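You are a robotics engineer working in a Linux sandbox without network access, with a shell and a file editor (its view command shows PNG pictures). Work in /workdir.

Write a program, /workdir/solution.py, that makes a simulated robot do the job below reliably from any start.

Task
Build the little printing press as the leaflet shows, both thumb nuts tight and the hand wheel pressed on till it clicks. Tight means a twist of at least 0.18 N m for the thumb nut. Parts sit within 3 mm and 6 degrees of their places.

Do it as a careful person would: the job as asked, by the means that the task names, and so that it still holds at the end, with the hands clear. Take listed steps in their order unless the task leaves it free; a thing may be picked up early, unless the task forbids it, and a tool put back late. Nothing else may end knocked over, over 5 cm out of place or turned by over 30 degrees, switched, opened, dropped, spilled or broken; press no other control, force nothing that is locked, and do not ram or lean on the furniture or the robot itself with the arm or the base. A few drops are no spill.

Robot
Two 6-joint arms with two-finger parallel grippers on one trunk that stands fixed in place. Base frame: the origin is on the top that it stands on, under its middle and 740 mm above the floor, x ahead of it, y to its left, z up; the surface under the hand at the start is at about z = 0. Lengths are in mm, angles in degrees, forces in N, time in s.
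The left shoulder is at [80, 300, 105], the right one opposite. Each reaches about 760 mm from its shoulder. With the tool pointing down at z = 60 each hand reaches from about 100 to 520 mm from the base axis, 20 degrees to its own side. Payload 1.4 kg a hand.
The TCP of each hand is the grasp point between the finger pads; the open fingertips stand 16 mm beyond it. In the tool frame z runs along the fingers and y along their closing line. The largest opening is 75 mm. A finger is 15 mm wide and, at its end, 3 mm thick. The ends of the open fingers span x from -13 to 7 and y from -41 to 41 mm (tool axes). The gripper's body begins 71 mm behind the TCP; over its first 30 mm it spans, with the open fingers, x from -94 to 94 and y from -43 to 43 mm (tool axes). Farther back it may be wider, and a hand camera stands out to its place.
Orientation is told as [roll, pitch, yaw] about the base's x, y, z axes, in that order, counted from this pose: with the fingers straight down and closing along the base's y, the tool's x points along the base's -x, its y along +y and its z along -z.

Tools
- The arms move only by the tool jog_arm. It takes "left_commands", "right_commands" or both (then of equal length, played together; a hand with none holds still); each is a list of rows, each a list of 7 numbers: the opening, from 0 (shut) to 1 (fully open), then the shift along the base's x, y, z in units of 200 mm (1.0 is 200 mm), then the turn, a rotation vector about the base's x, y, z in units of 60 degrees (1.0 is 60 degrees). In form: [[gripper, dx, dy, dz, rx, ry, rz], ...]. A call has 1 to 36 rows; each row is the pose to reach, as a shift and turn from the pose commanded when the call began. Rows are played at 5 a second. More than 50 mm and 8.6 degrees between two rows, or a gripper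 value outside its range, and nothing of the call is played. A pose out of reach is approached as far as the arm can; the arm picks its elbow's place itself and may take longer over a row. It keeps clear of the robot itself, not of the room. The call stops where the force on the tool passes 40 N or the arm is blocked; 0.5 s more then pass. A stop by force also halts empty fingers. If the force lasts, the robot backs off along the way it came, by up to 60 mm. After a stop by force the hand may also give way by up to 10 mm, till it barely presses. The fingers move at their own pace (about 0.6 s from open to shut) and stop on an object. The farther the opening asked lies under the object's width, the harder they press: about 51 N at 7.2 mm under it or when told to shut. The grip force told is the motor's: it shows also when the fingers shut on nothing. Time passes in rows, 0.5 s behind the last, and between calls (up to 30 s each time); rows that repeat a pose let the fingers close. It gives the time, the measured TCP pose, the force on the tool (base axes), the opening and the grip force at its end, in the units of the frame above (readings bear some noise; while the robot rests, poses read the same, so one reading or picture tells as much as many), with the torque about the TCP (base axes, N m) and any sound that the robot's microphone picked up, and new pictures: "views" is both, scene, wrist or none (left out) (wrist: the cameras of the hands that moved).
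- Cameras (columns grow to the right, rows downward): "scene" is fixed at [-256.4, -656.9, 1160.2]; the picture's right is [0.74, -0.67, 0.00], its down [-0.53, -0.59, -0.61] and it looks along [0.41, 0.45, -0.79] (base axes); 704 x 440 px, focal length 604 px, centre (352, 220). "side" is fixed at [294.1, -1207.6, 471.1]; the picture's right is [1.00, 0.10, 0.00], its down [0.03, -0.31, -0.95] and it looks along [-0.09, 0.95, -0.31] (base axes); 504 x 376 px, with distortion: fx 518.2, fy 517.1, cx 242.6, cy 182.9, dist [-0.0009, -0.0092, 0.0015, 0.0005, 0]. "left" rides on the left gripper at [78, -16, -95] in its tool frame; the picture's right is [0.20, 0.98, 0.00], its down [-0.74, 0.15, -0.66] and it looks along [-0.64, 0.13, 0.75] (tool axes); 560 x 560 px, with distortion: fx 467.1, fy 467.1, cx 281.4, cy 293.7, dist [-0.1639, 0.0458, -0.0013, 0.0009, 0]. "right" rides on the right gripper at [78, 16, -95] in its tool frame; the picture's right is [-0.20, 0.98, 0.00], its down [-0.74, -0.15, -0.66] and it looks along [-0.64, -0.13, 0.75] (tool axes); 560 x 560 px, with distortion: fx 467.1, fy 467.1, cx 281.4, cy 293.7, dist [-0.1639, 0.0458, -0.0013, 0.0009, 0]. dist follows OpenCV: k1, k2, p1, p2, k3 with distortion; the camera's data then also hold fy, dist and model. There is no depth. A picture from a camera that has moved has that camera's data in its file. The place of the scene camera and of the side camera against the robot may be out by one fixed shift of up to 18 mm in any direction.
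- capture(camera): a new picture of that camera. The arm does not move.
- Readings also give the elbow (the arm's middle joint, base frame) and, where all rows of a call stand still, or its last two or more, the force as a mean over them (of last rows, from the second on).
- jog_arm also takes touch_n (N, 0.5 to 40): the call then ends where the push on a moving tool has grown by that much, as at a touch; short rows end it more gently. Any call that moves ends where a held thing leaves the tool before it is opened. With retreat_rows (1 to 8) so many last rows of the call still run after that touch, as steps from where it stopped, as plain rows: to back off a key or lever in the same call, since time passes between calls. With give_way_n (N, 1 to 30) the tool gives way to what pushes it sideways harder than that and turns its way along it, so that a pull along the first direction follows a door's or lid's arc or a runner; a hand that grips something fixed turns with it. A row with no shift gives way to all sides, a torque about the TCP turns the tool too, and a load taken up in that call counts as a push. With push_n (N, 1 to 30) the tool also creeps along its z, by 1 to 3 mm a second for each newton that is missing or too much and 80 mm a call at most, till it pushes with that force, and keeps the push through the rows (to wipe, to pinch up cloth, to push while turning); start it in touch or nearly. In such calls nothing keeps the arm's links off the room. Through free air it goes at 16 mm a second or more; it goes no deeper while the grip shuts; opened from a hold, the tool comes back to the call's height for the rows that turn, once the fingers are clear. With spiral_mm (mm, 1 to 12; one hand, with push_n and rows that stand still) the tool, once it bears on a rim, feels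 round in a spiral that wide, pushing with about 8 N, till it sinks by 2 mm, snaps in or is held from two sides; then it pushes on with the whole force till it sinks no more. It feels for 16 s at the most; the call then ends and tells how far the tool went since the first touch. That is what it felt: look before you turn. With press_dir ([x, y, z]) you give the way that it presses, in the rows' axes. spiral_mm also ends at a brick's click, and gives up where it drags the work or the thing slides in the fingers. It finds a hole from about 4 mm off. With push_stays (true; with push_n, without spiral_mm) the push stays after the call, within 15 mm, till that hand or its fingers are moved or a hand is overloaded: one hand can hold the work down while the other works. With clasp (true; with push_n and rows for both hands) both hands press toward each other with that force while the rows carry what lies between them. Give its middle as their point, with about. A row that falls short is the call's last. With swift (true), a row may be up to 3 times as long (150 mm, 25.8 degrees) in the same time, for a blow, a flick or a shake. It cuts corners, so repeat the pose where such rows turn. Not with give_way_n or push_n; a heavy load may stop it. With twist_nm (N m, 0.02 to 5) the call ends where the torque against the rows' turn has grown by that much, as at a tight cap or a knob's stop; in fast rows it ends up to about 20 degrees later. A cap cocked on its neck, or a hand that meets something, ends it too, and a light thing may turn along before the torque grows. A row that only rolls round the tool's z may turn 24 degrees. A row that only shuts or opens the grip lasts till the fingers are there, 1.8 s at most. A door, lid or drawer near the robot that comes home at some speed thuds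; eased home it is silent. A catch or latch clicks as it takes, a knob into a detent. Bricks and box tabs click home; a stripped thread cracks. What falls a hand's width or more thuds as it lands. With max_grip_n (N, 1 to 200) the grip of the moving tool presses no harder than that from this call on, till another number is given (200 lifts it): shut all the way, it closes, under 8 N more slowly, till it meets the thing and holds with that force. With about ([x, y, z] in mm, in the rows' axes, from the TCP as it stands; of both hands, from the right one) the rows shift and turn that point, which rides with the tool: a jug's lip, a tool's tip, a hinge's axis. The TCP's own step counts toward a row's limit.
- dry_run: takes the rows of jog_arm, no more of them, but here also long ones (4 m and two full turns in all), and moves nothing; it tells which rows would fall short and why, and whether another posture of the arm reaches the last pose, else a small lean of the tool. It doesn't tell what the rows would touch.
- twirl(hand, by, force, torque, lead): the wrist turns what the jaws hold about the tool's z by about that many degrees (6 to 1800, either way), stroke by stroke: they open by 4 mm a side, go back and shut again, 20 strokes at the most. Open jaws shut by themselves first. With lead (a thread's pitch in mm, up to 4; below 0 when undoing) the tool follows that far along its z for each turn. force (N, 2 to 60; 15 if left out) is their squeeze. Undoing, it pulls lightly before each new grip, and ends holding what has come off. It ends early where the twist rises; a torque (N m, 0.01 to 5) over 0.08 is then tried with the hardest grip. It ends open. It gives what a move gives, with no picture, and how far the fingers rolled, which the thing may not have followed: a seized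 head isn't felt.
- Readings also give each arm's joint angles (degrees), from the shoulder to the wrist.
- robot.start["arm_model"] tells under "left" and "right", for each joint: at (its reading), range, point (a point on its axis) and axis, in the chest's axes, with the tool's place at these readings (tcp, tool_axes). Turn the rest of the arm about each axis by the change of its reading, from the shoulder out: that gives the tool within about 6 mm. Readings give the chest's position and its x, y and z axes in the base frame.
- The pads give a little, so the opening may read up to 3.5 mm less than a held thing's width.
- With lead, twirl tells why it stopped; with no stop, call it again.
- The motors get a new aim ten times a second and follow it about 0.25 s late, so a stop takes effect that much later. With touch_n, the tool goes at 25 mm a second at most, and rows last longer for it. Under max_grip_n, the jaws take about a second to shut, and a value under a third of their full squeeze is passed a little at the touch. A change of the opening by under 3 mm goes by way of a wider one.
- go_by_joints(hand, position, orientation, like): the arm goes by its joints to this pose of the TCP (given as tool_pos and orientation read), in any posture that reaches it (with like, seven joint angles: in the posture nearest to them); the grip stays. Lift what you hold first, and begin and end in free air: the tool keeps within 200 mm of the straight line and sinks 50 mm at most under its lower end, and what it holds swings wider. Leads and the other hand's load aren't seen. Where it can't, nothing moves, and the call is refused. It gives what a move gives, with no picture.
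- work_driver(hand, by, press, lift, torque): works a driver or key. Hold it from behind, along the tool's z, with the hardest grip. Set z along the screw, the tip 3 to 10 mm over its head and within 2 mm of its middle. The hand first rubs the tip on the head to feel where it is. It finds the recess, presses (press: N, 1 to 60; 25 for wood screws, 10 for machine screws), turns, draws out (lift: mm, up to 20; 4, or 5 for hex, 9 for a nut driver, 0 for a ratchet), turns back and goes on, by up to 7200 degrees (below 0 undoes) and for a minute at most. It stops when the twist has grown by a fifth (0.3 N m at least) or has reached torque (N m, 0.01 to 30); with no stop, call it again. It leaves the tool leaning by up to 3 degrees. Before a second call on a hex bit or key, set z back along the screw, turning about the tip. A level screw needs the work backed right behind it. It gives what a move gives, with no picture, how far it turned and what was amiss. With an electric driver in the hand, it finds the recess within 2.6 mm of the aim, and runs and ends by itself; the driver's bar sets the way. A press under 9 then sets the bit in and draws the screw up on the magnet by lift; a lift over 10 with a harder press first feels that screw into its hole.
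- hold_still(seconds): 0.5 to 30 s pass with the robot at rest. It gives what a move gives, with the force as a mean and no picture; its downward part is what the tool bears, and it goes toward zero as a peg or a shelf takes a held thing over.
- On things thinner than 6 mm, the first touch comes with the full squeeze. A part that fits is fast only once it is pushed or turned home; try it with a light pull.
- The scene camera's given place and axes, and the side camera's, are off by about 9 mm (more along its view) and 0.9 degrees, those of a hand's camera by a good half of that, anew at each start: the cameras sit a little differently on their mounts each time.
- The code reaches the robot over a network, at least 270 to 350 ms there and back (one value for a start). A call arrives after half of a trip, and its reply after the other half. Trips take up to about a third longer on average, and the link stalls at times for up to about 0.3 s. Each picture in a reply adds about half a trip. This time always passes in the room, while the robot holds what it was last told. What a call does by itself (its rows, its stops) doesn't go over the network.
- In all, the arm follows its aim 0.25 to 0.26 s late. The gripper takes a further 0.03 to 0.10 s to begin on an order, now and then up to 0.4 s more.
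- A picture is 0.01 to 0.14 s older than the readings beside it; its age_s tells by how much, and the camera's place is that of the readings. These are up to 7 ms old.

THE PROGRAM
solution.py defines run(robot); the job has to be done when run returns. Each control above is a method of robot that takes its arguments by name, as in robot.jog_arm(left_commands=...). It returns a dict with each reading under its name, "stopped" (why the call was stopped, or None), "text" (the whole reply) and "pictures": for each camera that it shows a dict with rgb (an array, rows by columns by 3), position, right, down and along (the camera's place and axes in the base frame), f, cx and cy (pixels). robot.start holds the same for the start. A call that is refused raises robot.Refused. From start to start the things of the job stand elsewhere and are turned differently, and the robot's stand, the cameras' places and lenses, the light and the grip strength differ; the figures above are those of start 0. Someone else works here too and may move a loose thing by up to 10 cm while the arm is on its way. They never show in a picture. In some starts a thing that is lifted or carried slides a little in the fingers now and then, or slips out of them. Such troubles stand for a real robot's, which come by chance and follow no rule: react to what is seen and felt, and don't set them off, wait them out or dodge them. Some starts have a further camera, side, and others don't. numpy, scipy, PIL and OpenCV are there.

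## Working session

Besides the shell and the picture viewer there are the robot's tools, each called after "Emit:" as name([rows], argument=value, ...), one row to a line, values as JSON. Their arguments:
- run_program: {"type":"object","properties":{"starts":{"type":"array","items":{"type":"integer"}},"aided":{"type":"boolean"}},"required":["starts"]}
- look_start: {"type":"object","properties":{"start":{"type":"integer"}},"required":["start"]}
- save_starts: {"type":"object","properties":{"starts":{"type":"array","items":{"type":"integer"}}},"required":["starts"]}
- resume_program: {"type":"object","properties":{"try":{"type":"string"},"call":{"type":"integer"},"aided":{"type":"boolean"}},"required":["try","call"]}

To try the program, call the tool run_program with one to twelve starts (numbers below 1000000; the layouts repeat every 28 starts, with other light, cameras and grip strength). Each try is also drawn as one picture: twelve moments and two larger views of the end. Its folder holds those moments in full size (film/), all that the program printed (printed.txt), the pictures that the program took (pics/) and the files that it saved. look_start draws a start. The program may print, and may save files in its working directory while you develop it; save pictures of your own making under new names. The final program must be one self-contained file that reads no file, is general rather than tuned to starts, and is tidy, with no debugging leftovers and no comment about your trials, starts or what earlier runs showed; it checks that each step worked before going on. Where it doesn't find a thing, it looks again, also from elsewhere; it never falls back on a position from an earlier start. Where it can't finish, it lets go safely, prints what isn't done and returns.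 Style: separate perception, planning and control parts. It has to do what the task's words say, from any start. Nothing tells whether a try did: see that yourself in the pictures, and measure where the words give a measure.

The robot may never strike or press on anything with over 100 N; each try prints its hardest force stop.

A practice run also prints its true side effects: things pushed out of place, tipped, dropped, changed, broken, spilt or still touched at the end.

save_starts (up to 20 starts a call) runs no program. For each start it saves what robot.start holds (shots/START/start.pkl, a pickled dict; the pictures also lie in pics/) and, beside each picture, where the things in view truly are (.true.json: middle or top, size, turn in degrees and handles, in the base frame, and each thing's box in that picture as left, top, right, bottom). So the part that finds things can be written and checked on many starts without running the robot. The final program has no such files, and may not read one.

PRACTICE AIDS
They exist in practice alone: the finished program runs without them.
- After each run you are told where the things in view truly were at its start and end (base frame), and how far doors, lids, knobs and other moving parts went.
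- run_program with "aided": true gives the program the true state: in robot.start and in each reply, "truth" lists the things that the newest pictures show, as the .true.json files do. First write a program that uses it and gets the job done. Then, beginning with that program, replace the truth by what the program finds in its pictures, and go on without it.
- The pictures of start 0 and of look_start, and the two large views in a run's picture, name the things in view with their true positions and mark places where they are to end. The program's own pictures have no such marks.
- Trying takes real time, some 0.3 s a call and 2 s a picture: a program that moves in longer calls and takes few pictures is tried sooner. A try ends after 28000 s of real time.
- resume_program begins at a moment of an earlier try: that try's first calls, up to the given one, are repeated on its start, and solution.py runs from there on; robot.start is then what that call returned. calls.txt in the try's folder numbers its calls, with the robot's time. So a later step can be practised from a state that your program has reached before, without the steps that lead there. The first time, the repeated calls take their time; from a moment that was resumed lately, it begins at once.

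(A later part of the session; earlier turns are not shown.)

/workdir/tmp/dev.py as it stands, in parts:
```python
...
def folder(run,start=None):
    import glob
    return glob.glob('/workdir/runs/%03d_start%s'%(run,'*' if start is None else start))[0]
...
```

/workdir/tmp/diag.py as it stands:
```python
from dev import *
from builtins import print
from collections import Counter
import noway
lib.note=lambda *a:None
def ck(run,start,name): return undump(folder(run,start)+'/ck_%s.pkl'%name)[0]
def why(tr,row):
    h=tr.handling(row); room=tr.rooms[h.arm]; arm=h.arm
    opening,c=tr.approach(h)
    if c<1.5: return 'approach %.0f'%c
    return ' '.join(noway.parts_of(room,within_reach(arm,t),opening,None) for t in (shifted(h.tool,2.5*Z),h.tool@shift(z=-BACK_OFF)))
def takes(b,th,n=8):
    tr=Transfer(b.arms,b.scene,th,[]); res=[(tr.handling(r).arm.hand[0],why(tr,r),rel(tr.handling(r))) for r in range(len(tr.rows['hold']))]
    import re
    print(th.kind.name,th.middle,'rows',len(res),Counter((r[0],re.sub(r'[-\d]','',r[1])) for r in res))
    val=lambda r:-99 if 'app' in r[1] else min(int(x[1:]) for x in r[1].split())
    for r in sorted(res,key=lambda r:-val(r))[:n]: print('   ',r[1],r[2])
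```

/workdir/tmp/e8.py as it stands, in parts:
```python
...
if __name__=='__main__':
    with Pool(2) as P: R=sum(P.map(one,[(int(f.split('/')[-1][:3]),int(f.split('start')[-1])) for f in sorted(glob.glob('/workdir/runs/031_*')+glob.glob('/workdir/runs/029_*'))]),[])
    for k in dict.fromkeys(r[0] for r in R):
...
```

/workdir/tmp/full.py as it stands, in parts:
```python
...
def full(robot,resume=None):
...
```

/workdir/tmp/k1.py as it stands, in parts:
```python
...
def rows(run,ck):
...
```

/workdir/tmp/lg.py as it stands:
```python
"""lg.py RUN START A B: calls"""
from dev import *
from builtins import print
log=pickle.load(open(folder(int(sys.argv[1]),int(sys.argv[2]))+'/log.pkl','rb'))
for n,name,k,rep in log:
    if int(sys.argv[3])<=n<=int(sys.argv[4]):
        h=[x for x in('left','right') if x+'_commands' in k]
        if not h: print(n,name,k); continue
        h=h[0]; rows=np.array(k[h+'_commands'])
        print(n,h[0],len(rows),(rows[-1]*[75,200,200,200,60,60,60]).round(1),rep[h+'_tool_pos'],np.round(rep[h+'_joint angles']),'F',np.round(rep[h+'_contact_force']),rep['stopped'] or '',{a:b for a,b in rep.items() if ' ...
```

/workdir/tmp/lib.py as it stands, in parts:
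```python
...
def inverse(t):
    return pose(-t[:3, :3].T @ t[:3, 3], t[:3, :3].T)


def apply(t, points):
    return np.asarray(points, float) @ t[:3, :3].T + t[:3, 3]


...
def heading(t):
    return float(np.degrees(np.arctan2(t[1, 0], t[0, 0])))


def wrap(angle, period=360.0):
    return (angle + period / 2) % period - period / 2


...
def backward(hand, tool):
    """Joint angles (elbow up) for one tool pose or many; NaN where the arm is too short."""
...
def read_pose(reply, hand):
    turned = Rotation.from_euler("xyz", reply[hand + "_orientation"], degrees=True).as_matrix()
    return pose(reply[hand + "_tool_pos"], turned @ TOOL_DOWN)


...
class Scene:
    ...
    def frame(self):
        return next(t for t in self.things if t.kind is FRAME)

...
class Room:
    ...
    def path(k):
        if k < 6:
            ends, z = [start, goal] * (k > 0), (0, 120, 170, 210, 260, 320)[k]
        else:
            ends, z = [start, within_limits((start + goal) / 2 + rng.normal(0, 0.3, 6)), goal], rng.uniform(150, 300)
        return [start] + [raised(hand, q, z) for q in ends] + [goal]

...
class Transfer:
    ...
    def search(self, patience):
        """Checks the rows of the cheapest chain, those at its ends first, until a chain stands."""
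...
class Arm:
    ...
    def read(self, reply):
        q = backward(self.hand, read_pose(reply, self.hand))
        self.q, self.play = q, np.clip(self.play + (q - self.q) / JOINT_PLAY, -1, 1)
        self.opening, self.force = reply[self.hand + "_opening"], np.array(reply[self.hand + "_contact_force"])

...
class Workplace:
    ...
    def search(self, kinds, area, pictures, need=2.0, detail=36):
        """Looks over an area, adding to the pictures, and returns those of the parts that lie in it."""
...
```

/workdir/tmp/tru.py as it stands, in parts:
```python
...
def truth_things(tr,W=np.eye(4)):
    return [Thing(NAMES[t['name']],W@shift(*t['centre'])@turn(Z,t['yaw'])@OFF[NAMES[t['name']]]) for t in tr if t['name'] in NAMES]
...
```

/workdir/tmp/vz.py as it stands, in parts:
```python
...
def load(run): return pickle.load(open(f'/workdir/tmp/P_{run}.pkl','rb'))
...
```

```bash
cd /workdir; export OMP_NUM_THREADS=1; cat > tmp/f2.py <<'E'
"""truth of frame, bed, pad, black roller over time (changes only)"""
import sys,re; sys.path.insert(0,'/workdir/tmp')
from diag import *
from builtins import print
run,st=int(sys.argv[1]),int(sys.argv[2])
log=pickle.load(open(folder(run,st)+'/log.pkl','rb'))
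marks=[(int(m[1]),m[2]) for l in open(folder(run,st)+'/dev.txt') if (m:=re.match(r'\[(\d+) .*BEGIN (\w+)',l))]
last={}; F=None
for n,name,k,rep in log:
    if 'truth' not in rep: continue
    step=[m for c,m in marks if c<n][-1:] 
    T=truth_things(rep['truth']); raws=[t for t in rep['truth'] if t['name'] in NAMES]
    f=[t for t in T if t.kind is FRAME]
    if f: F=f[0].pose
    if F is None or not f: continue
    out=''
    for t,raw in zip(T,raws):
        if t.kind is FRAME: v=np.r_[F[:2,3],heading(F)]
        elif t.kind in (BED,PAD,BLACK):
            v=np.r_[apply(inverse(F),raw['centre'])-apply(t.kind.seats[0],t.kind.middle),wrap(heading(inverse(F)@t.pose),180)]
            if np.abs(v[:3]).max()>25: continue
        else: continue
        if t.kind not in last or np.abs(v-last[t.kind]).max()>1.6: out+=' %s%s'%(t.kind.name[:5],v.round(1)); last[t.kind]=v
    if out: print(n,*step,out)
E
for s in 177 176 169; do echo == $s; python3 tmp/f2.py 32 $s | cut -c1-150; grep -E 'review|nudge|slide' runs/032_start$s/dev.txt | cut -c1-150; done
```

```text
== 177
1  frame[321. 254.  19.]
245 bed0  bed[ 1.9 -0.7  4.2  0. ]
251 bed0  bed[ 0.9 -0.3  2.2  1. ]
270 bed0  bed[-0.3 -0.9  0.2  0. ]
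299 felt0  felt [ 0.6 -1.3 13.2  0. ]
302 felt0  felt [-0.7 -1.9  6.2  0. ]
305 felt0  felt [ 1.2 -2.5  5.2  0. ]
308 felt0  felt [-0.7 -1.9  4.2  0. ]
311 felt0  felt [-0.7 -1.9  6.2  0. ]
313 felt0  felt [-0.7 -1.9  0.2  0. ]
341 black0  black[-0.5 -0.1  7.  -3. ]
344 black0  black[-0.5 -0.1  3.  -1. ]
346 black0  black[ 0.4 -0.4  0.  -2. ]
348 black0  black[ 0.4 -0.4  0.   0. ]
721 hand0  black[-1.5  0.2  0.   0. ] felt [-2.5 -1.2  0.2  0. ]
724 hand0  black[-1.8 -0.7  0.   5. ]
726 hand0  black[-1.8 -0.7  0.   1. ]
751 hand0  black[-1.8 -0.7  0.  -1. ]
753 hand0  black[-0.8 -1.   0.   5. ] felt [-1.6 -4.7  0.2  0. ]
755 hand0  black[  0.1  -1.4   0.  -11. ]
756 hand0  black[ 0.1 -1.4  0.  -8. ]
759 hand0  black[ 0.4 -0.4  0.  -3. ]
761 hand0  felt [-0.4 -7.3  0.2 -1. ]
764 hand0  black[ 1.4 -0.7  0.  -1. ]
782 hand0  felt [ 0.3 -5.4  0.2  0. ]
783 hand0  felt [ 0.6 -1.3  0.2  0. ]
785 hand0  felt [0.7 1.9 0.2 0. ]
821 hand0  felt [ 0.7  1.9  0.2 -2. ]
823 hand0  black[0.8 0.5 0.  2. ] felt [ 0.3 -2.2  0.2  0. ]
825 hand0  black[ 0.8  0.5  0.  -1. ]
831 hand0  felt [0.3 0.9 1.2 0. ]
838 hand0  felt [0.  3.2 1.2 0. ]
839 hand0  frame[321. 252.  20.] bed[-0.3 -0.9  0.2 -2. ]
844 hand0  felt [-1.5  4.8  1.2 -2. ]
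845 hand0  felt [-0.8  6.7  1.2 -2. ]
847 hand0  frame[320. 250.  21.] black[-1.1  0.9  1.   0. ] felt [-2.5  7.4  1.2 -2. ]
867 hand0  black[-1.5 -0.1  0.   2. ] felt [-2.4  2.   0.2  0. ]
868 hand0  felt [-2.2 -0.2  0.2  0. ]
873 hand0  black[-0.2  0.5  0.  13. ] felt [-1.1 -2.8  0.2  1. ]
874 hand0  black[-0.5 -0.4  0.   9. ]
875 hand0  black[-0.5 -0.4  0.   2. ]
876 hand0  black[-0.5 -0.4  0.   5. ]
879 hand0  black[-1.5 -0.1  0.   0. ] felt [-1.3 -0.6  0.2  0. ]
880 hand0  frame[319. 248.  22.]
882 hand0  felt [-1.3 -0.5  1.2 -2. ]
886 hand0  frame[320. 246.  23.]
887 hand0  frame[319. 244.  24.]
888 hand0  felt [-2.3  2.1  1.2 -2. ]
892 hand0  felt [-2.4  4.4  1.2 -3. ]
[454 176/1346s]  p118 review bed [-0.1 -0.6 -0. ] 0.35
[459 179/1366s]  p120 review felt pad [-0.9 -1.1  0.4] 0.17
[738 226/2327s]  p161 review bed [ 0.1 -0.6 -1.6] 0.69
[742 229/2338s]  p163 review felt pad [-2.9 -0.8 -0.6] 0.26
[742 229/2338s]  p163 nudge l tcp[333. 314.  85.] lean0 w56 q[ 10.  -6. 120.  68.  -2. -99.] g[-0. 55. 17.]
[752 231/2356s]  p165 slide [ 4.  -3.3] -0.22
[758 232/2371s]  p166 slide [ 1.9 -1.2] 0.01
[762 232/2384s]  p167 slide [0.4 0. ] 0.4
[770 237/2406s]  p169 nudge l tcp[366. 216.  85.] lean0 w56 q[-25.  13.  99.  70.  -2.  47.] g[  0.  44. -12.]
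[781 238/2426s]  p171 slide [-1.5  5.3] 0.41
[784 239/2436s]  p172 slide [-2.1  6.6] 0.13
[790 239/2455s]  p173 slide [-0.9  1.7] 0.56
[796 239/2473s]  p174 slide [-0.5  1.3] 0.66
[810 244/2516s]  p176 nudge l tcp[339. 308.  85.] lean0 w56 q[   8.   -5.  119.   69.   -2. -100.] g[  0.  44. -12.]
[822 247/2543s]  p178 slide [ 2.5 -8.7] 1.46
[829 247/2569s]  p179 slide [ 2.4 -7.2] 0.43
[836 248/2595s]  p180 slide [ 4.  -9.3] 0.42
[843 249/2619s]  p181 slide [ 5.3 -8.4] 0.28
[857 252/2670s]  p183 nudge l tcp[334. 307.  85.] lean0 w56 q[   8.   -6.  120.   68.   -2. -100.] g[-0. 44. 16.]
[866 254/2687s]  p185 slide [ 3.7 -6.5] 2.9
[872 254/2700s]  p186 slide [ 3.1 -4.9] 0.3
[878 255/2715s]  p187 slide [ 4.4 -9.3] 0.54
[885 256/2739s]  p188 slide [  6.7 -11.9] 1.38
== 176
1  frame[386. 177. -56.]
207 bed0  bed[0.  0.  7.2 0. ]
210 bed0  bed[0.  0.  2.2 0. ]
214 bed0  bed[-0.3  1.4  0.2  0. ]
217 bed0  bed[1.1 1.7 2.2 0. ]
223 bed0  bed[0.6 0.8 0.2 0. ]
240 bed0  bed[0.  3.6 1.2 0. ]
245 bed0  bed[-1.1  1.9  1.2  0. ]
258 bed0  bed[0.  0.  1.2 0. ]
261 bed0  bed[-0.3  5.   0.2  0. ]
281 bed0  bed[-0.8  4.2  2.2  1. ]
286 bed0  bed[0.6 0.8 2.2 0. ]
298 bed0  bed[0.6 4.4 0.2 0. ]
314 bed0  bed[0.9 6.7 1.2 0. ]
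317 bed0  bed[0.8 3.  1.2 1. ]
322 bed0  bed[0.6 0.8 1.2 0. ]
340 bed0  bed[0.  3.6 0.2 0. ]
360 bed0  bed[0.3 5.8 1.2 0. ]
363 bed0  bed[0.8 3.  1.2 0. ]
365 bed0  bed[0.6 0.8 1.2 0. ]
381 bed0  bed[-1.4 -0.3  1.2  0. ]
386 bed0  bed[-0.5  2.8  0.2  0. ]
417 felt0  felt [ 1.4  0.3 13.2  0. ]
419 felt0  felt [-0.8  0.6 10.2  0. ]
421 felt0  felt [0.  0.  6.2 0. ]
427 felt0  felt [0.  0.  0.2 0. ]
481 black0  black[-1.4  0.2 10.   3. ]
483 black0  black[-0.   0.5  6.   4. ]
484 black0  black[-0.   0.5  4.   5. ]
485 black0  black[-0.   0.5  0.   3. ]
486 black0  black[-0.   0.5  0.   0. ]
588 white1  bed[0.6 0.8 1.2 0. ] felt [ 1.1 -1.9  1.2  0. ]
589 white1  black[ 1.1 -1.4  2.   0. ]
593 white1  black[ 0.3 -0.9  0.   0. ]
612 white1  felt [0.  0.  1.2 0. ]
613 white1  bed[-1.1  1.9  1.2  1. ]
626 white1  bed[0.  0.  1.2 0. ] felt [-0.3 -2.2  1.2  0. ]
653 white1  felt [ 0.8 -0.6  0.2  0. ]
1005 hand0  black[-1.4  0.2  0.  -2. ] felt [-2.2  0.3  0.2  0. ]
1011 hand0  black[-1.4  0.2  0.   0. ]
1092 hand0  felt [-1.7 -2.5  0.2  0. ]
1094 hand0  felt [-0.6 -0.8  1.2  0. ]
1106 hand0  black[-0.   0.5  1.   2. ] felt [0.6 0.8 1.2 1. ]
1107 hand0  bed[ 0.3  2.2  0.2 -1. ]
1109 hand0  felt [0.  3.6 1.2 0. ]
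1110 hand0  black[-0.   0.5  1.   0. ]
1111 hand0  black[-0.   0.5  1.  -2. ]
1129 hand0  felt [ 1.7  2.5  0.2 -1. ]
[229 99/807s]  p64 nudge l tcp[325. 131.  86.] lean7 w12 q[-37.   9. 103.  59.   3.  20.] g[ 2. 89. 24.]
[241 100/826s]  p66 slide [-2.9 -1.8] 0.03
[247 101/838s]  p67 slide [-0.7 -1.7] -0.12
[253 102/848s]  p68 slide [ 0.3 -0.8] -0.38
[259 102/860s]  p69 slide [-0.1 -0.2] 0.14
[267 110/886s]  p71 nudge l tcp[327. 135.  86.] lean8 w12 q[-36.   9. 103.  59.   3.  21.] g[ 2. 89. 24.]
[279 111/903s]  p73 slide [-4.6 -3.6] 0.28
[285 112/917s]  p74 slide [-2.5 -1.7] 0.02
[291 113/928s]  p75 slide [-0.5  0.5] 0.09
[296 114/937s]  p76 slide [-0.1  0.6] 0.16
[304 119/961s]  p78 nudge l tcp[327. 134.  86.] lean8 w12 q[-36.   9. 103.  59.   3.  21.] g[ 2. 89. 24.]
[315 121/978s]  p80 slide [-5.2 -2.9] 0.1
[321 121/990s]  p81 slide [-1.4 -0.5] 0.24
[327 122/1001s]  p82 slide [-1.  -0.5] 0.13
[333 123/1012s]  p83 slide [ 0.3 -0.7] -0.54
[346 130/1051s]  p85 nudge l tcp[327. 133.  86.] lean8 w12 q[-36.   9. 103.  59.   3.  21.] g[ 2. 89. 24.]
[361 132/1070s]  p87 slide [-4.8 -3.4] -0.33
[367 132/1084s]  p88 slide [-1.3 -0.2] 0.18
[373 133/1096s]  p89 slide [ 0.2 -0.7] -0.07
[379 134/1108s]  p90 slide [ 0.5 -0.7] 0.02
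[568 192/1523s]  p134 review bed [-0.6  3.1  0. ] 0.29
[568 192/1523s]  p134 nudge l tcp[325. 133.  86.] lean8 w12 q[-36.   9. 103.  59.   3.  20.] g[ 2. 89. 24.]
[579 193/1538s]  p136 slide [-2.6 -3.1] -0.52
[585 194/1552s]  p137 slide [-1.5 -1.4] -0.32
[591 195/1564s]  p138 slide [-0.4 -0.1] 0.45
[599 200/1585s]  p140 nudge l tcp[324. 133.  86.] lean8 w12 q[-36.   8. 103.  59.   3.  21.] g[ 2. 89. 24.]
[611 202/1605s]  p142 slide [-2.1 -1.5] 0.59
[617 203/1617s]  p143 slide [-1.  -1.7] -0.42
[623 204/1629s]  p144 slide [-0.8 -1. ] 0.01
[629 205/1641s]  p145 slide [-0.4 -0.4] 0.13
[641 213/1672s]  p149 review felt pad [ 0.4 -2.1  0.4] 0.2
[641 214/1673s]  p149 nudge l tcp[361. 153.  86.] lean0 w56 q[-36.   7. 106.  65.   0. 111.] g[-0. 44. 16.]
[649 216/1688s]  p151 slide [1.  1.5] -0.43
[655 217/1699s]  p152 slide [0.4 1.1] 0.39
[659 217/1706s]  p153 slide [-0.4  0.1] 0.59
[1074 282/3040s]  p200 review bed [-0.3  0.9 -0.3] 0.32
[1078 285/3050s]  p202 review felt pad [-1.6 -0.6 -0.3] 0.17
[1078 286/3050s]  p202 nudge l tcp[433. 206.  85.] lean0 w56 q[-11.  28.  79.  71.   0. -43.] g[-0. 44. 16.]
[1087 287/3065s]  p204 slide [ 1.3 -0.7] 0.13
[1091 287/3072s]  p205 slide [-6.8 -4.6] 0.3
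[1098 288/3091s]  p206 slide [-4.3 -3.1] 0.23
[1105 288/3108s]  p207 slide [-6.  -3.7] 0.0
[1119 292/3140s]  p209 nudge l tcp[438. 208.  86.] lean0 w56 q[-10.  29.  77.  72.   0. -44.] g[  0.  47. -15.]
[1141 316/3194s]  p214 nudge l tcp[438. 210.  88.] lean5 w56 q[ -9.  34.  70.  79.   2. -42.] g[ 0. 57. 19.]
[1151 332/3230s]  p218 nudge l tcp[440. 210.  86.] lean5 w56 q[ -9.  35.  70.  78.   2. -43.] g[ 0. 57. 19.]
== 169
1  frame[211. 137. 179.]
242 bed0  bed[ 0.  -2.   5.2  1. ]
248 bed0  bed[0.  0.  4.2 0. ]
250 bed0  bed[0.  0.  1.2 0. ]
285 felt0  felt [-1.  -0.  12.2  0. ]
287 felt0  felt [ 0.  -1.   7.2  0. ]
288 felt0  felt [ 0.  -1.   5.2  0. ]
290 felt0  felt [0.  0.  0.2 0. ]
323 black0  black[-0.   0.2  6.  -1. ]
326 black0  black[-0.   0.2  4.  -0. ]
328 black0  black[-1.   0.2  2.   1. ]
330 black0  black[-2.  -1.9  0.  -0. ]
333 black0  black[-1.   0.2  1.   1. ]
334 black0  black[-0.   2.2  1.   1. ]
337 black0  black[-1.   1.2  3.   1. ]
342 black0  black[-2.  -0.9  0.  -0. ]
457 white1  black[-3.  -0.9  1.   4. ]
459 white1  black[-2.  -0.9  0.  -0. ]
870 hand0  black[-1.   0.2  0.  -2. ]
904 hand0  black[1.  0.2 0.  1. ] felt [6.  2.1 0.2 3. ]
907 hand0  felt [5.  2.1 1.2 1. ]
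910 hand0  black[-1.   0.2  0.  -0. ] felt [3.  2.1 0.2 1. ]
915 hand0  felt [0.9 3.  0.2 2. ]
922 hand0  felt [-0.   1.   0.2  1. ]
930 hand0  felt [1.  1.  0.2 3. ]
953 hand0  black[ 1.   0.2  0.  -0. ] felt [ 7.1 -2.9  0.2  1. ]
958 hand0  black[-1.   0.2  1.  -1. ] felt [ 5.1 -3.9  1.2 -1. ]
960 hand0  felt [ 4.  -1.9  0.2 -1. ]
961 hand0  felt [ 3.   1.1  1.2 -2. ]
963 hand0  felt [ 2.9  3.1  1.2 -2. ]
964 hand0  felt [ 3.9  5.1  0.2 -2. ]
995 hand0  frame[216. 141. 176.]
997 hand0  frame[218. 142. 175.]
[443 143/1197s]  p106 nudge r tcp[284. 113. 143.] lean32 w19 q[ 63.  26.  69.  52. -18. -19.] g[-0.  7. 41.]
[526 165/1391s]  p127 review bed [ 0.4 -0.1  0. ] 0.33
[531 169/1407s]  p129 review felt pad [0.8 0.1 0.5] 0.18
[886 222/2526s]  p172 review bed [ 0.5  0.  -0.6] 0.4
[893 233/2555s]  p175 review felt pad [ 4.5  0.5 -1.6] 1.01
[893 233/2555s]  p175 nudge l tcp[233. 169.  84.] lean7 w56 q[ -18.  -23.  135.   70.    7. -108.] g[ 0. 46. 17.]
[905 235/2591s]  p177 slide [6.2 0.7] -1.49
[911 236/2607s]  p178 slide [ 2.3 -0.2] 0.97
[917 236/2622s]  p179 slide [0.8 2.1] -0.46
[923 237/2639s]  p180 slide [-1.2 -0.3] 0.05
[942 277/2730s]  p184 nudge l tcp[233.  81.  83.] lean22 w56 q[-63.  21.  97.  82. -10.  26.] g[ 0. 39. 16.]
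[954 279/2769s]  p186 slide [ 3.2 -8.5] -2.18
[960 280/2791s]  p187 slide [-0.5 -8.4] -0.03
[975 333/2894s]  p190 nudge r tcp[225.  46.  69.] lean46 w56 q[ 67.   0. 130.  -0. -14. -19.] g[-0. 66. 13.]
[996 395/3041s]  p194 nudge l tcp[225.  56.  72.] lean15 w56 q[-65.  20. 101.  72.  -7.  30.] g[ -0.  57. -13.]
```

```bash
cd /workdir; export OMP_NUM_THREADS=1; sed -n '/BEGIN bed0/,/DONE bed0/p' runs/032_start176/dev.txt | head -32 | cut -c1-160; cat > tmp/f3.py <<'E'
"""calls with tool pose in the true frame's axes, and true part offset"""
import sys,re; sys.path.insert(0,'/workdir/tmp')
from diag import *
from builtins import print
run,st,a,b_=map(int,sys.argv[1:5]); kn=sys.argv[5]
b=ck(run,st,sys.argv[6]); Fi=inverse(b.scene.frame.pose)
log=pickle.load(open(folder(run,st)+'/log.pkl','rb')); F=None
for n,name,k,rep in log:
    tr=rep.get('truth',[]); T=truth_things(tr); raws=[t for t in tr if t['name'] in NAMES]
    f=[t for t in T if t.kind is FRAME]
    if f: F=f[0].pose
    if not a<=n<=b_: continue
    v=[(apply(inverse(F),raw['centre'])-apply(t.kind.seats[0],t.kind.middle)).round(1) for t,raw in zip(T,raws) if t.kind.name.startswith(kn)]
    h=[x for x in('left','right') if x+'_commands' in k]
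    if not h: print(n,name,*v); continue
    h=h[0]; rows=np.array(k[h+'_commands']); arm=b.arms[h=='right']
    tool=Fi@arm.calibration.tool(backward(h,read_pose(rep,h)))
    print(n,h[0],len(rows),'cmd',(Fi[:3,:3]@rows[-1,1:4]*200).round(1),'tcp',tool[:3,3].round(1),'op %.1f'%rep[h+'_opening'],'F',(Fi[:3,:3]@rep[h+'_contact_force']).round(),*v,(rep['stopped'] or '')[:30])
E
python3 tmp/f3.py 32 176 204 263 bed bed0
```

```text
[179 89/718s] BEGIN bed0
[184 89/729s]  p57 examine bed 2 0.84 560 [-0.3 -0.5 -0.6  2.7 -1.3  0.1]
[184 90/729s]  p57 plan ['l tcp[408. 500.  42.] lean10 w12 q[ 33.  25.  91.  51.  -3. -28.] g[ 2. 89. 24.]', 'l tcp[323. 131.  86.] lean8 w12 q[-37.   8. 103.  
[187 90/733s]  p58 pregrasp 0.54 262 [ 0.9  1.3 -0.4 -1.6  0.6 -0.6]
[191 90/737s]  p58 closed 11.4 12 [-0.3 -0.5 -0.3 -0.3  0.2 -0.5]
[194 91/742s]  p59 in hand 0.74 163 [-0.6  0.2 -0.4  0.2 -2.2  0.3] 11.4
[194 91/742s]  p59 plan ['l tcp[324. 130.  86.] lean5 w12 q[-37.  10. 101.  62.   2.  19.] g[ 2. 89. 23.]']
[197 92/751s]  p60 in hand 0.8 163 [ 0.4 -0.1 -0.6  0.   0.6  0.1] 11.4
[197 92/751s]  p60 frame 0.7 323 [ 0.3 -0.1  0.3 -0.1 -0.1 -0.3]
[201 92/756s]  p61 in hand 0.77 163 [-0.1 -0.   0.1  0.   0.   0. ] 11.4
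[201 92/756s]  p61 frame 0.71 304 [-0.  -0.   0.9 -0.1 -0.1 -0.3]
[206 93/764s]  p61 tap [0. 0. 0.] 2.9 -7.9 [-0.1 -3.6  0. ]
[209 93/768s]  p62 in hand 0.79 146 [ 0.1 -0.1 -0.1  0.1  0.1  0. ] 11.4
[209 93/768s]  p62 frame 0.65 291 [ 0.4 -0.1  0.7 -0.2 -0.1 -0.3]
[215 93/774s]  p62 set [0. 0. 0.] 1.34 [-0.9  0.3  0. ]
[221 93/781s]  p62 set [ 0.5 -0.2  0. ] 1.55 [0.4 0.4 0. ]
[221 93/781s]  p62 release 1.55 [0.4 0.4 0. ]
[229 99/807s]  p64 examine bed 2 0.71 573 [  1.6  -0.3   0.   -0.2  -0.3 179.8]
[229 99/807s]  p64 sits [1.1 1.2 0. ] 0.25
[229 99/807s]  p64 nudge l tcp[325. 131.  86.] lean7 w12 q[-37.   9. 103.  59.   3.  20.] g[ 2. 89. 24.]
[232 100/814s]  p65 pregrasp 0.68 204 [ 1.9 -1.4 -0.4  1.7  0.3  0.6]
[240 100/822s]  p65 closed 11.8 12 [ 1.   1.   1.1  0.1 -0.5  0. ]
[241 100/826s]  p66 in hand 0.76 147 [ 3.3 -0.1 -1.   0.9 -1.   0.6] 11.8
[241 100/826s]  p66 frame 0.7 281 [-0.2  0.2  1.1 -0.1 -0.  -0.2]
[241 100/826s]  p66 slide [-2.9 -1.8] 0.03
[247 101/838s]  p67 in hand 0.77 149 [ 0.1  0.  -0.3 -0.1  0.1  0. ] 11.8
[247 101/838s]  p67 frame 0.7 268 [-0.1  0.2  0.9 -0.1 -0.  -0.2]
[247 101/838s]  p67 slide [-0.7 -1.7] -0.12
[253 102/848s]  p68 in hand 0.76 149 [-0.   0.  -0.  -0.1 -0.  -0. ] 11.8
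[253 102/848s]  p68 frame 0.69 270 [-0.1  0.1  0.9 -0.1 -0.  -0.2]
[253 102/848s]  p68 slide [ 0.3 -0.8] -0.38
[259 102/860s]  p69 in hand 0.78 149 [-0.   0.  -0.1 -0.  -0.   0. ] 11.8
204 l 6 cmd [-0.2 -0.4  0.4] tcp [ -2.5 -88.  146.9] op 11.4 F [ 1.  0. -2.] [-0.8  0.6 65.2] 
205 l 6 cmd [-0.2 -0.2 -0.8] tcp [ -3.3 -88.4 145.5] op 11.4 F [ 2.  1. -2.] [-0.8  0.6 63.2] 
206 l 9 cmd [ -0.5  -4.6 -11.3] tcp [ -2.8 -91.3 136.3] op 11.4 F [-0.  1. -2.] [-0.  -3.6 53.2] 
207 l 9 cmd [  2.2   4.5 -46.7] tcp [ -2.3 -88.6  89.4] op 11.4 F [ 1. -0. -2.] [0.  0.  7.2] 
208 l 1 cmd [-0.1  0.3 -1.1] tcp [ -2.5 -88.4  88.3] op 11.4 F [ 1. -0. -1.] [0.  0.  6.2] 
209 capture [0.  0.  6.2]
210 l 5 cmd [ 0.7  0.7 -3.7] tcp [ -2.7 -87.8  84. ] op 11.4 F [ 2. -0. -2.] [0.  0.  2.2] 
211 l 1 cmd [ 0.4  0.3 -0.1] tcp [ -2.3 -87.7  83.9] op 11.4 F [-1. -0. -2.] [0.  0.  2.2] 
212 l 1 cmd [ 0.2  0.2 -0.1] tcp [ -2.3 -87.7  83.9] op 11.4 F [-1. -0. -2.] [0.  0.  2.2] 
213 l 1 cmd [ 0.2  0.2 -0.1] tcp [ -2.3 -87.7  83.9] op 11.4 F [-1.  0. -2.] [0.  0.  2.2] 
214 l 1 cmd [ 0.2  0.2 -0.1] tcp [ -2.2 -87.6  82. ] op 11.4 F [-2. -0. -3.] [-0.3  1.4  0.2] 
215 l 6 cmd [ 0.1 -0.  -5. ] tcp [ -2.4 -87.3  81.9] op 11.4 F [3. 0. 1.] [-0.3  1.4  0.2] 
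216 l 5 cmd [ 0.4 -0.2  5. ] tcp [ -2.3 -87.2  82.2] op 11.4 F [-1. -2. -2.] [-0.3  1.4  1.2] 
217 l 1 cmd [ 0.5 -0.2  1. ] tcp [ -1.5 -86.5  83.3] op 11.4 F [-3. -2. -4.] [1.1 1.7 2.2] 
218 l 1 cmd [ 0.1 -0.6  0.3] tcp [ -1.4 -86.7  83.3] op 11.4 F [-2. -1. -4.] [1.1 1.7 2.2] 
219 l 1 cmd [ 0.  -0.5  0.3] tcp [ -1.6 -87.5  83.4] op 11.4 F [-1. -0. -3.] [0.6 0.8 2.2] 
220 l 1 cmd [0.1 0.  0.3] tcp [ -1.8 -87.2  83.5] op 11.4 F [ 3.  1. -1.] [0.6 0.8 1.2] 
221 l 6 cmd [ 0.2 -0.  -5. ] tcp [ -1.6 -86.6  82.3] op 11.4 F [-2. -1. -2.] [0.6 0.8 1.2] 
222 l 5 cmd [-0.3  0.6  3.5] tcp [ -1.4 -87.2  82.5] op 11.4 F [-2. -1. -3.] [0.6 0.8 1.2] 
223 l 3 cmd [0. 0. 0.] tcp [ -1.7 -85.9  82.7] op 25.6 F [-1.  0. -2.] [0.6 0.8 0.2] 
224 l 13 cmd [-4.6 -2.7 74. ] tcp [ -2.5 -86.5 160.7] op 25.6 F [-2. -1. -1.] [0.6 0.8 0.2] 
225 l 17 cmd [-17.1  57.   25.3] tcp [-18.7 -27.8 184.2] op 25.6 F [1. 1. 1.] [0.6 0.8 0.2] 
226 l 3 cmd [0. 0. 0.] tcp [-18.7 -27.9 184.2] op 74.5 F [ 1. -0.  2.] [0.6 0.8 0.2] 
227 capture [0.6 0.8 0.2]
228 l 10 cmd [  8.8 -52.9 -23.6] tcp [ -9.2 -77.3 160.8] op 74.5 F [-2.  2. -1.] [0.6 0.8 0.2] 
229 capture [0.6 0.8 0.2]
230 l 3 cmd [0. 0. 0.] tcp [ -9.2 -76.7 161.2] op 30.3 F [-1.  0. -1.] [0.6 0.8 0.2] 
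231 l 25 cmd [  3.8  -6.  -42.6] tcp [ -6.3 -87.5 120. ] op 30.3 F [ 1. -0.  1.] [0.6 0.8 0.2] 
232 capture [0.6 0.8 0.2]
233 l 7 cmd [  7.5  -0.5 -23.9] tcp [  0.3 -88.1  99. ] op 30.3 F [-0.  1.  1.] [0.6 0.8 0.2] 
234 l 1 cmd [ 0.1  0.2 -1. ] tcp [  0.3 -88.   97.7] op 30.3 F [1. 0. 1.] [0.6 0.8 0.2] 
235 l 6 cmd [  1.9   0.  -17.9] tcp [  3.2 -86.9  80.7] op 30.3 F [-0.  1.  2.] [0.6 0.8 0.2] 
236 l 1 cmd [-0.6 -0.3 -0.8] tcp [  3.1 -87.2  80.7] op 30.3 F [6. 3. 4.] [0.6 0.8 0.2] 
237 l 1 cmd [-0.5 -0.1 -0.8] tcp [  3.1 -87.2  80.5] op 30.3 F [2. 1. 3.] [0.6 0.8 0.2] 
238 l 1 cmd [-0.5 -0.1 -0.7] tcp [  2.9 -86.6  80.7] op 30.3 F [4. 0. 4.] [0.6 0.8 0.2] 
239 l 1 cmd [-0.4 -0.5 -0.8] tcp [  3.2 -87.4  80.7] op 30.3 F [2. 1. 4.] [0.6 0.8 0.2] 
240 l 3 cmd [0. 0. 0.] tcp [  2.1 -86.4  80.4] op 11.8 F [-0.  0.  2.] [0.  3.6 1.2] 
241 capture [0.  3.6 1.2]
242 l 5 cmd [-0.3 -2.1  1.1] tcp [  2.5 -87.2  80.4] op 11.8 F [2. 1. 4.] [0.  3.6 1.2] 
243 l 2 cmd [-0.6 -1.9  0.1] tcp [  2.6 -87.7  80.5] op 11.8 F [2. 2. 2.] [0.  3.6 1.2] 
244 l 2 cmd [-0.4 -1.1 -0. ] tcp [  2.  -88.   80.2] op 11.8 F [2. 1. 4.] [-0.5  2.8  2.2] 
245 l 2 cmd [-0.1 -0.9  0.1] tcp [  1.7 -88.8  80.2] op 11.8 F [-1.  1.  2.] [-1.1  1.9  1.2] 
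246 l 1 cmd [ 0.1 -0.4  0.2] tcp [  1.6 -88.9  80.2] op 11.8 F [-1.  1.  2.] [-1.1  1.9  1.2] 
247 capture [-1.1  1.9  1.2]
248 l 5 cmd [ 0.4 -0.6 -0.3] tcp [  1.9 -89.3  80.2] op 11.8 F [-2.  2.  0.] [-1.1  1.9  1.2] 
249 l 1 cmd [ 0.2 -0.4  0. ] tcp [  1.9 -89.3  80.2] op 11.8 F [-1.  0.  0.] [-1.1  1.9  1.2] 
250 l 1 cmd [ 0.2 -0.4  0. ] tcp [  2.  -90.3  80.2] op 11.8 F [-2.  0.  0.] [-0.8  0.6  1.2] 
251 l 1 cmd [0.2 0.2 0. ] tcp [  2.1 -90.3  80.2] op 11.8 F [-3. -0.  1.] [-0.8  0.6  1.2] 
252 l 1 cmd [0.1 0.2 0. ] tcp [  2.1 -90.3  80.2] op 11.8 F [-2.  1.  0.] [-0.8  0.6  1.2] 
253 capture [-0.8  0.6  1.2]
254 l 5 cmd [-0.1 -0.2 -0. ] tcp [  2.1 -90.4  80.2] op 11.8 F [-0.  1.  1.] [-0.8  0.6  1.2] 
255 l 1 cmd [ 0.   0.2 -0. ] tcp [  2.1 -90.4  80.2] op 11.8 F [0. 1. 2.] [-0.8  0.6  1.2] 
256 l 1 cmd [ 0.   0.2 -0. ] tcp [  2.1 -90.3  80.2] op 11.8 F [-0. -0.  1.] [-0.8  0.6  1.2] 
257 l 1 cmd [ 0.1  0.1 -0. ] tcp [  2.2 -90.5  80.2] op 11.8 F [1. 1. 3.] [-0.8  0.6  1.2] 
258 l 1 cmd [-0.   0.2 -0. ] tcp [  2.1 -90.4  80.4] op 11.8 F [3. 3. 4.] [0.  0.  1.2] 
259 capture [0.  0.  1.2]
260 l 5 cmd [-0.3  4.1 -0.2] tcp [  1.7 -89.4  80.1] op 11.8 F [0. 0. 3.] [0.  0.  1.2] 
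261 l 3 cmd [0. 0. 0.] tcp [  0.8 -90.2  80.5] op 29.6 F [-0. -0.  3.] [-0.3  5.   0.2] 
262 l 9 cmd [-3.5  0.1 44. ] tcp [ -4.4 -91.2 116.2] op 29.6 F [-2. -1. -3.] [-0.3  5.   0.2] 
263 l 18 cmd [-16.1  61.6  68.6] tcp [-18.7 -28.7 185. ] op 29.6 F [ 3. -1.  2.] [-0.3  5.   0.2] 
```

```bash
cd /workdir; export OMP_NUM_THREADS=1; cat > tmp/f4.py <<'E'
import sys,re,glob; sys.path.insert(0,'/workdir/tmp')
from diag import *
from builtins import print
for f in sorted(glob.glob('/workdir/runs/03[12]_*')+glob.glob('/workdir/runs/029_*')):
    txt=open(f+'/dev.txt').read()
    if 'DONE hand0' not in txt: continue
    log=pickle.load(open(f+'/log.pkl','rb'))
    call=lambda s:int(re.search(r'\[(\d+) [^\n]*'+s,txt)[1])
    def tr(a,b,kind):
        vs=[]
        for n,name,k,rep in log:
            if a<=n<=b and 'truth' in rep:
                T=truth_things(rep['truth']); raws=[t for t in rep['truth'] if t['name'] in NAMES]
                F=[t for t in T if t.kind is FRAME]
                if F: vs+=[apply(inverse(F[0].pose),raw['centre'])-apply(t.kind.seats[0],t.kind.middle) for t,raw in zip(T,raws) if t.kind is kind]
        return np.mean(vs,0)[:2] if vs else np.full(2,np.nan)
    a,h0,h1=call('BEGIN bridge0'),call('BEGIN hand0'),call('DONE hand0')
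    rv=re.findall(r'review felt pad \[([^\]]*)\]',txt); rv=[np.array(r.split(),float) for r in rv]
    tail=txt.split('DONE hand0')[1]
    fm=lambda v:'%5.1f %4.1f'%(v[0],v[1])
    print(f.split('/')[-1][1:].replace('start',''),'\tseen1',fm(rv[0]) if rv else '','| pad',fm(tr(a,a+10,PAD)),'>',fm(tr(h0-8,h0,PAD)),'>',fm(tr(h1-3,h1+6,PAD)),'seen2',fm(rv[-1]) if len(rv)>1 else '',rv[-1][2] if len(rv)>1 else '','| blk %.1f %.1f'%(tr(h0-8,h0,BLACK)[0],tr(h1-3,h1+6,BLACK)[0]),'| bed',fm(tr(h1-3,h1+6,BED)),'nudges',tail.count('nudge'))
E
python3 tmp/f4.py
```

```text
29_101 	seen1   0.3  0.9 | pad   0.9  1.1 >   0.9  1.1 >  -1.1  0.9 seen2  -1.5  1.0 -0.9 | blk 1.0 -1.0 | bed  -0.1  1.0 nudges 2
29_103 	seen1   0.5 -1.1 | pad   0.7 -1.2 >   1.0 -0.3 >   1.9 -0.5 seen2   2.1 -0.6 -0.5 | blk 0.4 0.7 | bed   0.3  1.0 nudges 2
29_79 	seen1   0.2 -0.4 | pad  -0.3 -1.0 >   0.7 -1.2 >  -2.5 -1.4 seen2  -2.8 -0.4 0.1 | blk 1.1 -0.8 | bed  -0.3 -1.0 nudges 4
29_82 	seen1  -0.9  0.8 | pad  -0.6  0.8 >   1.1  2.0 >  -1.7  2.5 seen2  -0.0  1.1 -2.0 | blk 1.6 -1.4 | bed   1.1  2.0 nudges 1
29_91 	seen1   0.1 -0.3 | pad   0.0  0.0 >   0.0 -0.0 >   1.2  0.8 seen2   0.7  0.0 0.4 | blk 1.2 1.2 | bed  -1.0  0.2 nudges 0
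31_124 	seen1  -0.4  0.7 | pad  -0.9  0.3 >  -0.9  0.3 >  -2.2 -0.3 seen2  -2.1 -0.2 0.6 | blk 0.8 -1.1 | bed  -1.3 -0.6 nudges 1
31_134 	seen1   0.4  0.7 | pad   0.2  1.0 >   0.0  0.0 >  -1.0  0.2 seen2  -0.4 -0.2 -0.2 | blk -0.6 -0.8 | bed  -1.0  0.2 nudges 0
31_136 	seen1   0.5  0.5 | pad  -0.0  0.0 >  -0.0  0.0 >  -2.9  0.7 seen2  -2.1  0.6 -0.2 | blk 1.4 -1.5 | bed  -1.2 -0.7 nudges 1
31_137 	seen1   0.6  0.1 | pad   0.0  0.0 >   0.0  0.0 >   0.0  0.0 seen2   0.6 -0.1 0.3 | blk -2.0 -2.0 | bed  -0.8 -1.2 nudges 0
31_139 	seen1   0.2 -1.4 | pad   1.0 -2.0 >  -0.0 -2.0 >  -1.0 -2.0 seen2  -0.9 -1.2 0.1 | blk -0.0 -2.0 | bed   1.0 -1.0 nudges 1
31_140 	seen1  -0.7 -0.8 | pad   0.0 -1.0 >   0.0 -1.0 >  -1.0 -1.0 seen2  -1.1 -0.9 0.1 | blk 0.0 -1.0 | bed   1.0  0.0 nudges 0
31_143 	seen1   0.2  0.0 | pad   0.0  0.0 >   0.0  0.0 >   0.6 -0.8 seen2   0.9  0.3 0.1 | blk -0.8 -0.0 | bed  -1.0 -2.0 nudges 0
31_145 	seen1   0.0 -0.5 | pad   0.0  0.0 >   1.0 -0.1 >  -1.0  0.1 seen2  -2.0 -0.9 0.6 | blk 1.2 -0.8 | bed   1.1  0.9 nudges 4
31_150 	seen1  -0.8  0.7 | pad   0.0  0.0 >  -1.3  0.4 >  -2.2 -0.0 seen2  -2.1  0.2 0.1 | blk -1.5 -1.9 | bed   0.0  0.0 nudges 1
31_156 	seen1   0.3 -0.3 | pad   0.1 -1.0 >  -0.9 -1.1 >   1.1 -0.9 seen2   0.8 -0.2 0.3 | blk -1.9 2.0 | bed  -0.9 -1.1 nudges 0
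32_169 	seen1   0.8  0.1 | pad   1.0  0.0 >   0.0 -1.0 >   1.0  1.0 seen2   4.5  0.5 -1.6 | blk -2.0 -1.0 | bed   0.0  0.0 nudges 4
32_172 	seen1   1.2 -0.2 | pad   1.3 -0.5 >   1.3 -0.4 >   0.0  0.0 seen2   0.8 -0.5 -0.4 | blk -0.2 -2.4 | bed  -0.5  0.9 nudges 0
32_173 	seen1   1.0 -0.1 | pad   1.0 -0.1 >   0.1 -0.0 >   0.0  0.0 seen2   0.3 -0.4 -0.1 | blk -0.7 -0.8 | bed   0.0  0.0 nudges 0
32_174 	seen1   1.9  0.3 | pad  -0.3 -0.9 >   0.0 -0.0 >   0.0 -0.0 seen2   0.3  0.3 0.5 | blk -1.5 -0.5 | bed  -0.9  0.3 nudges 0
32_176 	seen1   0.4 -2.1 | pad   0.0  0.0 >  -0.0  0.0 >  -1.7  1.1 seen2  -1.6 -0.6 -0.3 | blk 0.8 -1.4 | bed  -0.3  1.4 nudges 4
32_177 	seen1  -0.9 -1.1 | pad  -0.7 -1.9 >  -0.7 -1.9 >  -2.5 -1.2 seen2  -2.9 -0.8 -0.6 | blk 0.4 -1.8 | bed  -0.3 -0.9 nudges 4
32_181 	seen1  -0.6  0.8 | pad  -1.2  0.7 >  -1.0 -0.2 >  -1.2  0.7 seen2  -1.3  1.0 0.7 | blk -0.5 -1.0 | bed   0.2 -1.0 nudges 1
32_182 	seen1   0.0  0.6 | pad  -0.9  0.5 >   0.5  0.9 >  -1.8  0.9 seen2  -1.8  1.0 -0.6 | blk 1.2 -1.1 | bed   0.0  0.0 nudges 1
32_183 	seen1  -0.7 -0.3 | pad  -1.9 -0.4 >  -0.7 -1.2 >   2.2 -0.5 seen2   1.9  0.1 -0.1 | blk -0.5 2.4 | bed   0.0  0.0 nudges 1
32_186 	seen1  -0.3 -0.3 | pad   0.0 -1.0 >   0.1 -1.0 >  -0.9 -1.1 seen2  -1.2 -0.9 -0.1 | blk -0.0 -1.0 | bed   0.0  0.0 nudges 1
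32_188 	seen1  -0.1 -0.6 | pad   0.0  0.0 >  -0.2 -1.0 >  -2.1 -0.7 seen2  -2.1 -0.9 0.2 | blk 0.2 -1.9 | bed  -1.0  0.2 nudges 2
32_189 	seen1  -1.0  0.4 | pad  -1.4  0.1 >  -0.0  0.0 >  -2.8  0.1 seen2  -3.7  0.3 -1.1 | blk 1.3 -2.3 | bed   0.7  0.7 nudges 1
```

```bash
cd /workdir; export OMP_NUM_THREADS=1; grep -A200 'DONE hand0' runs/032_start169/dev.txt | sed -n '3,48p' | cut -c1-150; python3 tmp/lg.py 32 169 985 1002 | cut -c1-330
```

```text
[886 222/2526s]  p172 examine bed 2 0.64 449 [-0.1 -0.  -0.4  0.3 -0.   0.1]
[886 222/2526s]  p172 review bed [ 0.5  0.  -0.6] 0.4
[890 226/2539s]  p174 examine felt pad 2 0.74 99 [   0.1   -1.1   -4.9   10.6    2.2 -179.5]
[893 233/2555s]  p175 examine felt pad 3 0.45 230 [ -3.7  -0.2  -0.5   0.8  -1.3 179.7]
[893 233/2555s]  p175 review felt pad [ 4.5  0.5 -1.6] 1.01
[893 233/2555s]  p175 nudge l tcp[233. 169.  84.] lean7 w56 q[ -18.  -23.  135.   70.    7. -108.] g[ 0. 46. 17.]
[897 235/2573s]  p176 pregrasp 0.58 54 [-3.1  0.7  0.2  0.3  0.1  0.8]
[904 235/2589s]  p176 closed 55.4 56 [ 1.9 -1.5  2.4 -0.5 -0.5  0.3]
[905 235/2591s]  p177 in hand 0.91 36 [ 0.4  0.3 -2.8  2.4  4.4 -0.4] 55.4
[905 235/2591s]  p177 frame 0.0 0 [ 0.  0.  0. -0. -0.  0.]
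[905 235/2591s]  p177 slide [6.2 0.7] -1.49
[911 236/2607s]  p178 in hand 0.84 37 [-0.4  0.5 -2.3  0.5  2.6  0.6] 55.4
[911 236/2607s]  p178 frame 0.0 0 [ 0.  0.  0. -0. -0.  0.]
[911 236/2607s]  p178 slide [ 2.3 -0.2] 0.97
[917 236/2622s]  p179 in hand 0.81 36 [ 0.4 -0.5  2.4 -0.3 -2.9 -0.6] 55.3
[917 236/2622s]  p179 frame 0.0 0 [ 0.  0.  0. -0. -0.  0.]
[917 236/2622s]  p179 slide [0.8 2.1] -0.46
[923 237/2639s]  p180 in hand 0.78 39 [ 0.1 -0.   0.2 -0.1 -0.5 -0. ] 55.3
[923 237/2639s]  p180 frame 0.0 0 [ 0.  0.  0. -0. -0.  0.]
[923 237/2639s]  p180 slide [-1.2 -0.3] 0.05
[937 243/2681s]  p182 examine felt pad 2 0.43 197 [ -5.   -4.4  -2.4  -3.4   1.1 179.8]
[939 251/2695s]  p183 examine felt pad 3 0.0 22 [   6.    -2.    -4.2    1.8   -7.  -178.6]
[942 260/2714s]  p184 examine felt pad 4 0.0 109 [   4.5   -1.5   -4.2    2.    -6.7 -173.7]
[942 277/2730s]  p184 nudge l tcp[233.  81.  83.] lean22 w56 q[-63.  21.  97.  82. -10.  26.] g[ 0. 39. 16.]
[946 278/2749s]  p185 pregrasp 0.55 60 [-1.8  2.8 -0.1  0.2  0.9  2.7]
[953 278/2766s]  p185 closed 55.2 56 [-4.4  1.5  4.7 -0.   0.9  0.2]
[954 279/2769s]  p186 in hand 0.82 40 [ 5.5  1.4 -0.4 -1.9  6.3  0.8] 55.2
[954 279/2769s]  p186 frame 0.4 86 [ 0.9 -0.8  0.3 -0.  -0.   0.6]
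[954 279/2769s]  p186 slide [ 3.2 -8.5] -2.18
[960 280/2791s]  p187 in hand 0.78 41 [-0.4 -0.1  1.2 -0.4 -1.8 -0.3] 54.8
[960 280/2791s]  p187 frame 0.33 84 [-0.1 -1.1  0.3  0.  -0.1  0.3]
[960 280/2791s]  p187 slide [-0.5 -8.4] -0.03
[966 280/2811s]  p188 in hand 0.88 43 [-0.4  0.2  1.   0.1 -1.   0.2] 54.8
[966 280/2812s]  p188 frame 0.29 75 [-1.1  0.9  0.   0.  -0.1 -0.3]
[966 280/2812s]   !! the frame is no longer where it was
[975 289/2849s]  p190 examine felt pad 2 0.0 0 [ 2.3  4.1 -7.3 -1.9  1.8  1.1]
[975 333/2894s]  p190 nudge r tcp[225.  46.  69.] lean46 w56 q[ 67.   0. 130.  -0. -14. -19.] g[-0. 66. 13.]
[979 333/2913s]  p191 pregrasp 0.0 0 [ 0.  0.  0.  0. -0.  0.]
[985 333/2928s]   !! the fingers have met something on their way
[993 345/2961s]  p193 examine felt pad 2 0.0 71 [ 3.2  2.8 -7.3 -1.8  1.9 -2.4]
[994 347/2982s]   !! the left arm stopped: stopped in row 29 (left hand): the force on the tool passed its limit at 40 N (the readings are from after 
[996 350/2990s]  p194 examine felt pad 3 0.0 0 [ 2.3  4.1 -7.3 -1.9  1.8  1.1]
[996 395/3041s]  p194 nudge l tcp[225.  56.  72.] lean15 w56 q[-65.  20. 101.  72.  -7.  30.] g[ -0.  57. -13.]
[998 397/3080s]   !! the left arm stopped: stopped in row 9 (left hand): the force on the tool passed its limit at 40 N (the readings are from after t
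[999 398/3085s]   !! the left arm stopped: left hand out of reach, approached as far as the arm can
[1000 398/3087s]   !! the left arm stopped: left hand out of reach, approached as far as the arm can
985 r 4 [74.   4.6 11.4 16.   3.4 -1.5  0.8] [191.3, 56.9, 100.5] [ 65.  -4.   0. 123.  17.  75. -15.] F [-2. -3. -1.]  
986 r 5 [74.   1.7  3.3  5.3  0.9 -0.7  0.3] [192.1, 56.7, 101.1] [ 65.  -4.   0. 123.  18.  75. -15.] F [0. 1. 0.]  
987 r 3 [74.  0.  0.  0.  0.  0.  0.] [192.1, 56.7, 101.1] [ 65.  -4.   0. 123.  18.  75. -15.] F [0. 1. 0.]  
988 r 9 [ 74.   -0.9 -26.1  30.8  -0.1  -0.1  -0. ] [190.9, 30.1, 128.2] [ 63. -10.   0. 121.  26.  74. -17.] F [-1.  1. -2.]  
989 r 20 [  74.    57.  -398.9  117.7   -3.4    5.3 -106.1] [249.1, -368.1, 249.2] [-20. -34.   0. 105.  70.  90.  -0.] F [-0. -0. -2.]  
990 l 16 [  75.   -39.4 -240.3 -104.1  -33.3   43.2   41. ] [214.1, 126.4, 162.0] [ 28. -13.   0. 111.  81.  77.  91.] F [ 1.  4. 12.]  
991 capture {'camera': 'left'}
992 l 15 [ 75.  -30.2  35.8 -17.5 -17.1 -22.1 -55.5] [179.2, 127.7, 178.0] [ 23. -24.   0. 120.  69.  56.  32.] F [-0. -2. 26.]  
993 capture {'camera': 'left'}
994 l 31 [  75.    26.1    4.   -17.4   20.4  -34.5 -150.5] [166.2, 133.6, 149.5] [ 68. -25.   0. 119.  75.  87. -77.] F [-2.  1. -1.] stopped in row 29 (left hand): the force on the tool passed its limit at 40 N (the readings are from after the stop); the commanded pose is now the measured one 
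995 l 9 [ 75.   44.6   6.7  -6.5  21.   -6.  -16.5] [175.3, 126.1, 151.3] [ 68. -14.   0. 110.  84.  89. -94.] F [-18.  -6.  18.]  
996 capture {'camera': 'left'}
997 l 3 [74.  0.  0.  0.  0.  0.  0.] [177.0, 126.9, 147.3] [ 67. -14.   0. 111.  84.  89. -94.] F [-14.  -4.  12.]  
998 l 15 [ 74.   14.4 -58.6 -60.3   8.6  -9.2  65.1] [206.5, 128.0, 146.7] [ 65.   6.   0.  98.  91.  98. -61.] F [ 1. -3.  4.] stopped in row 9 (left hand): the force on the tool passed its limit at 40 N (the readings are from after the stop); the commanded pose is now the measured one 
999 l 8 [ 74.    0.7  16.9  -3.3  -6.7  -1.9 -21.2] [206.7, 127.9, 146.6] [ 65.   6.   0.  98.  91.  98. -61.] F [ 0. -2.  4.]  {'left hand out of reach, approached as far as the arm can': 'row 1 (row 1: joint 4 at its end (1 is at the shoulder); short by 11.0 mm and 3.0 degrees)'}
1000 l 11 [ 74.    4.1  12.4  -3.6  -5.5   1.6 -35.8] [206.7, 127.9, 146.6] [ 65.   6.   0.  98.  91.  98. -61.] F [-0. -3.  5.]  {'left hand out of reach, approached as far as the arm can': 'row 1 (row 1: joint 4 at its end (1 is at the shoulder); short by 12.0 mm and 3.0 degrees)'}
1001 l 11 [ 74.  -10.7   2.4  -3.6   5.   -7.3 -36.7] [206.7, 127.9, 146.6] [ 65.   6.   0.  98.  91.  98. -61.] F [-0. -2.  5.]  {'left hand out of reach, approached as far as the arm can': 'row 1 (row 1: joint 4 at its end (1 is at the shoulder); short by 12.0 mm and 3.0 degrees)'}
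1002 l 9 [ 74.   -1.8  31.4  -4.5 -14.4   0.2  24.8] [206.7, 127.9, 146.6] [ 65.   6.   0.  98.  91.  98. -61.] F [-0. -2.  4.]  {'left hand out of reach, approached as far as the arm can': 'row 1 (row 1: joint 4 at its end (1 is at the shoulder); short by 13.0 mm and 3.0 degrees)'}
```

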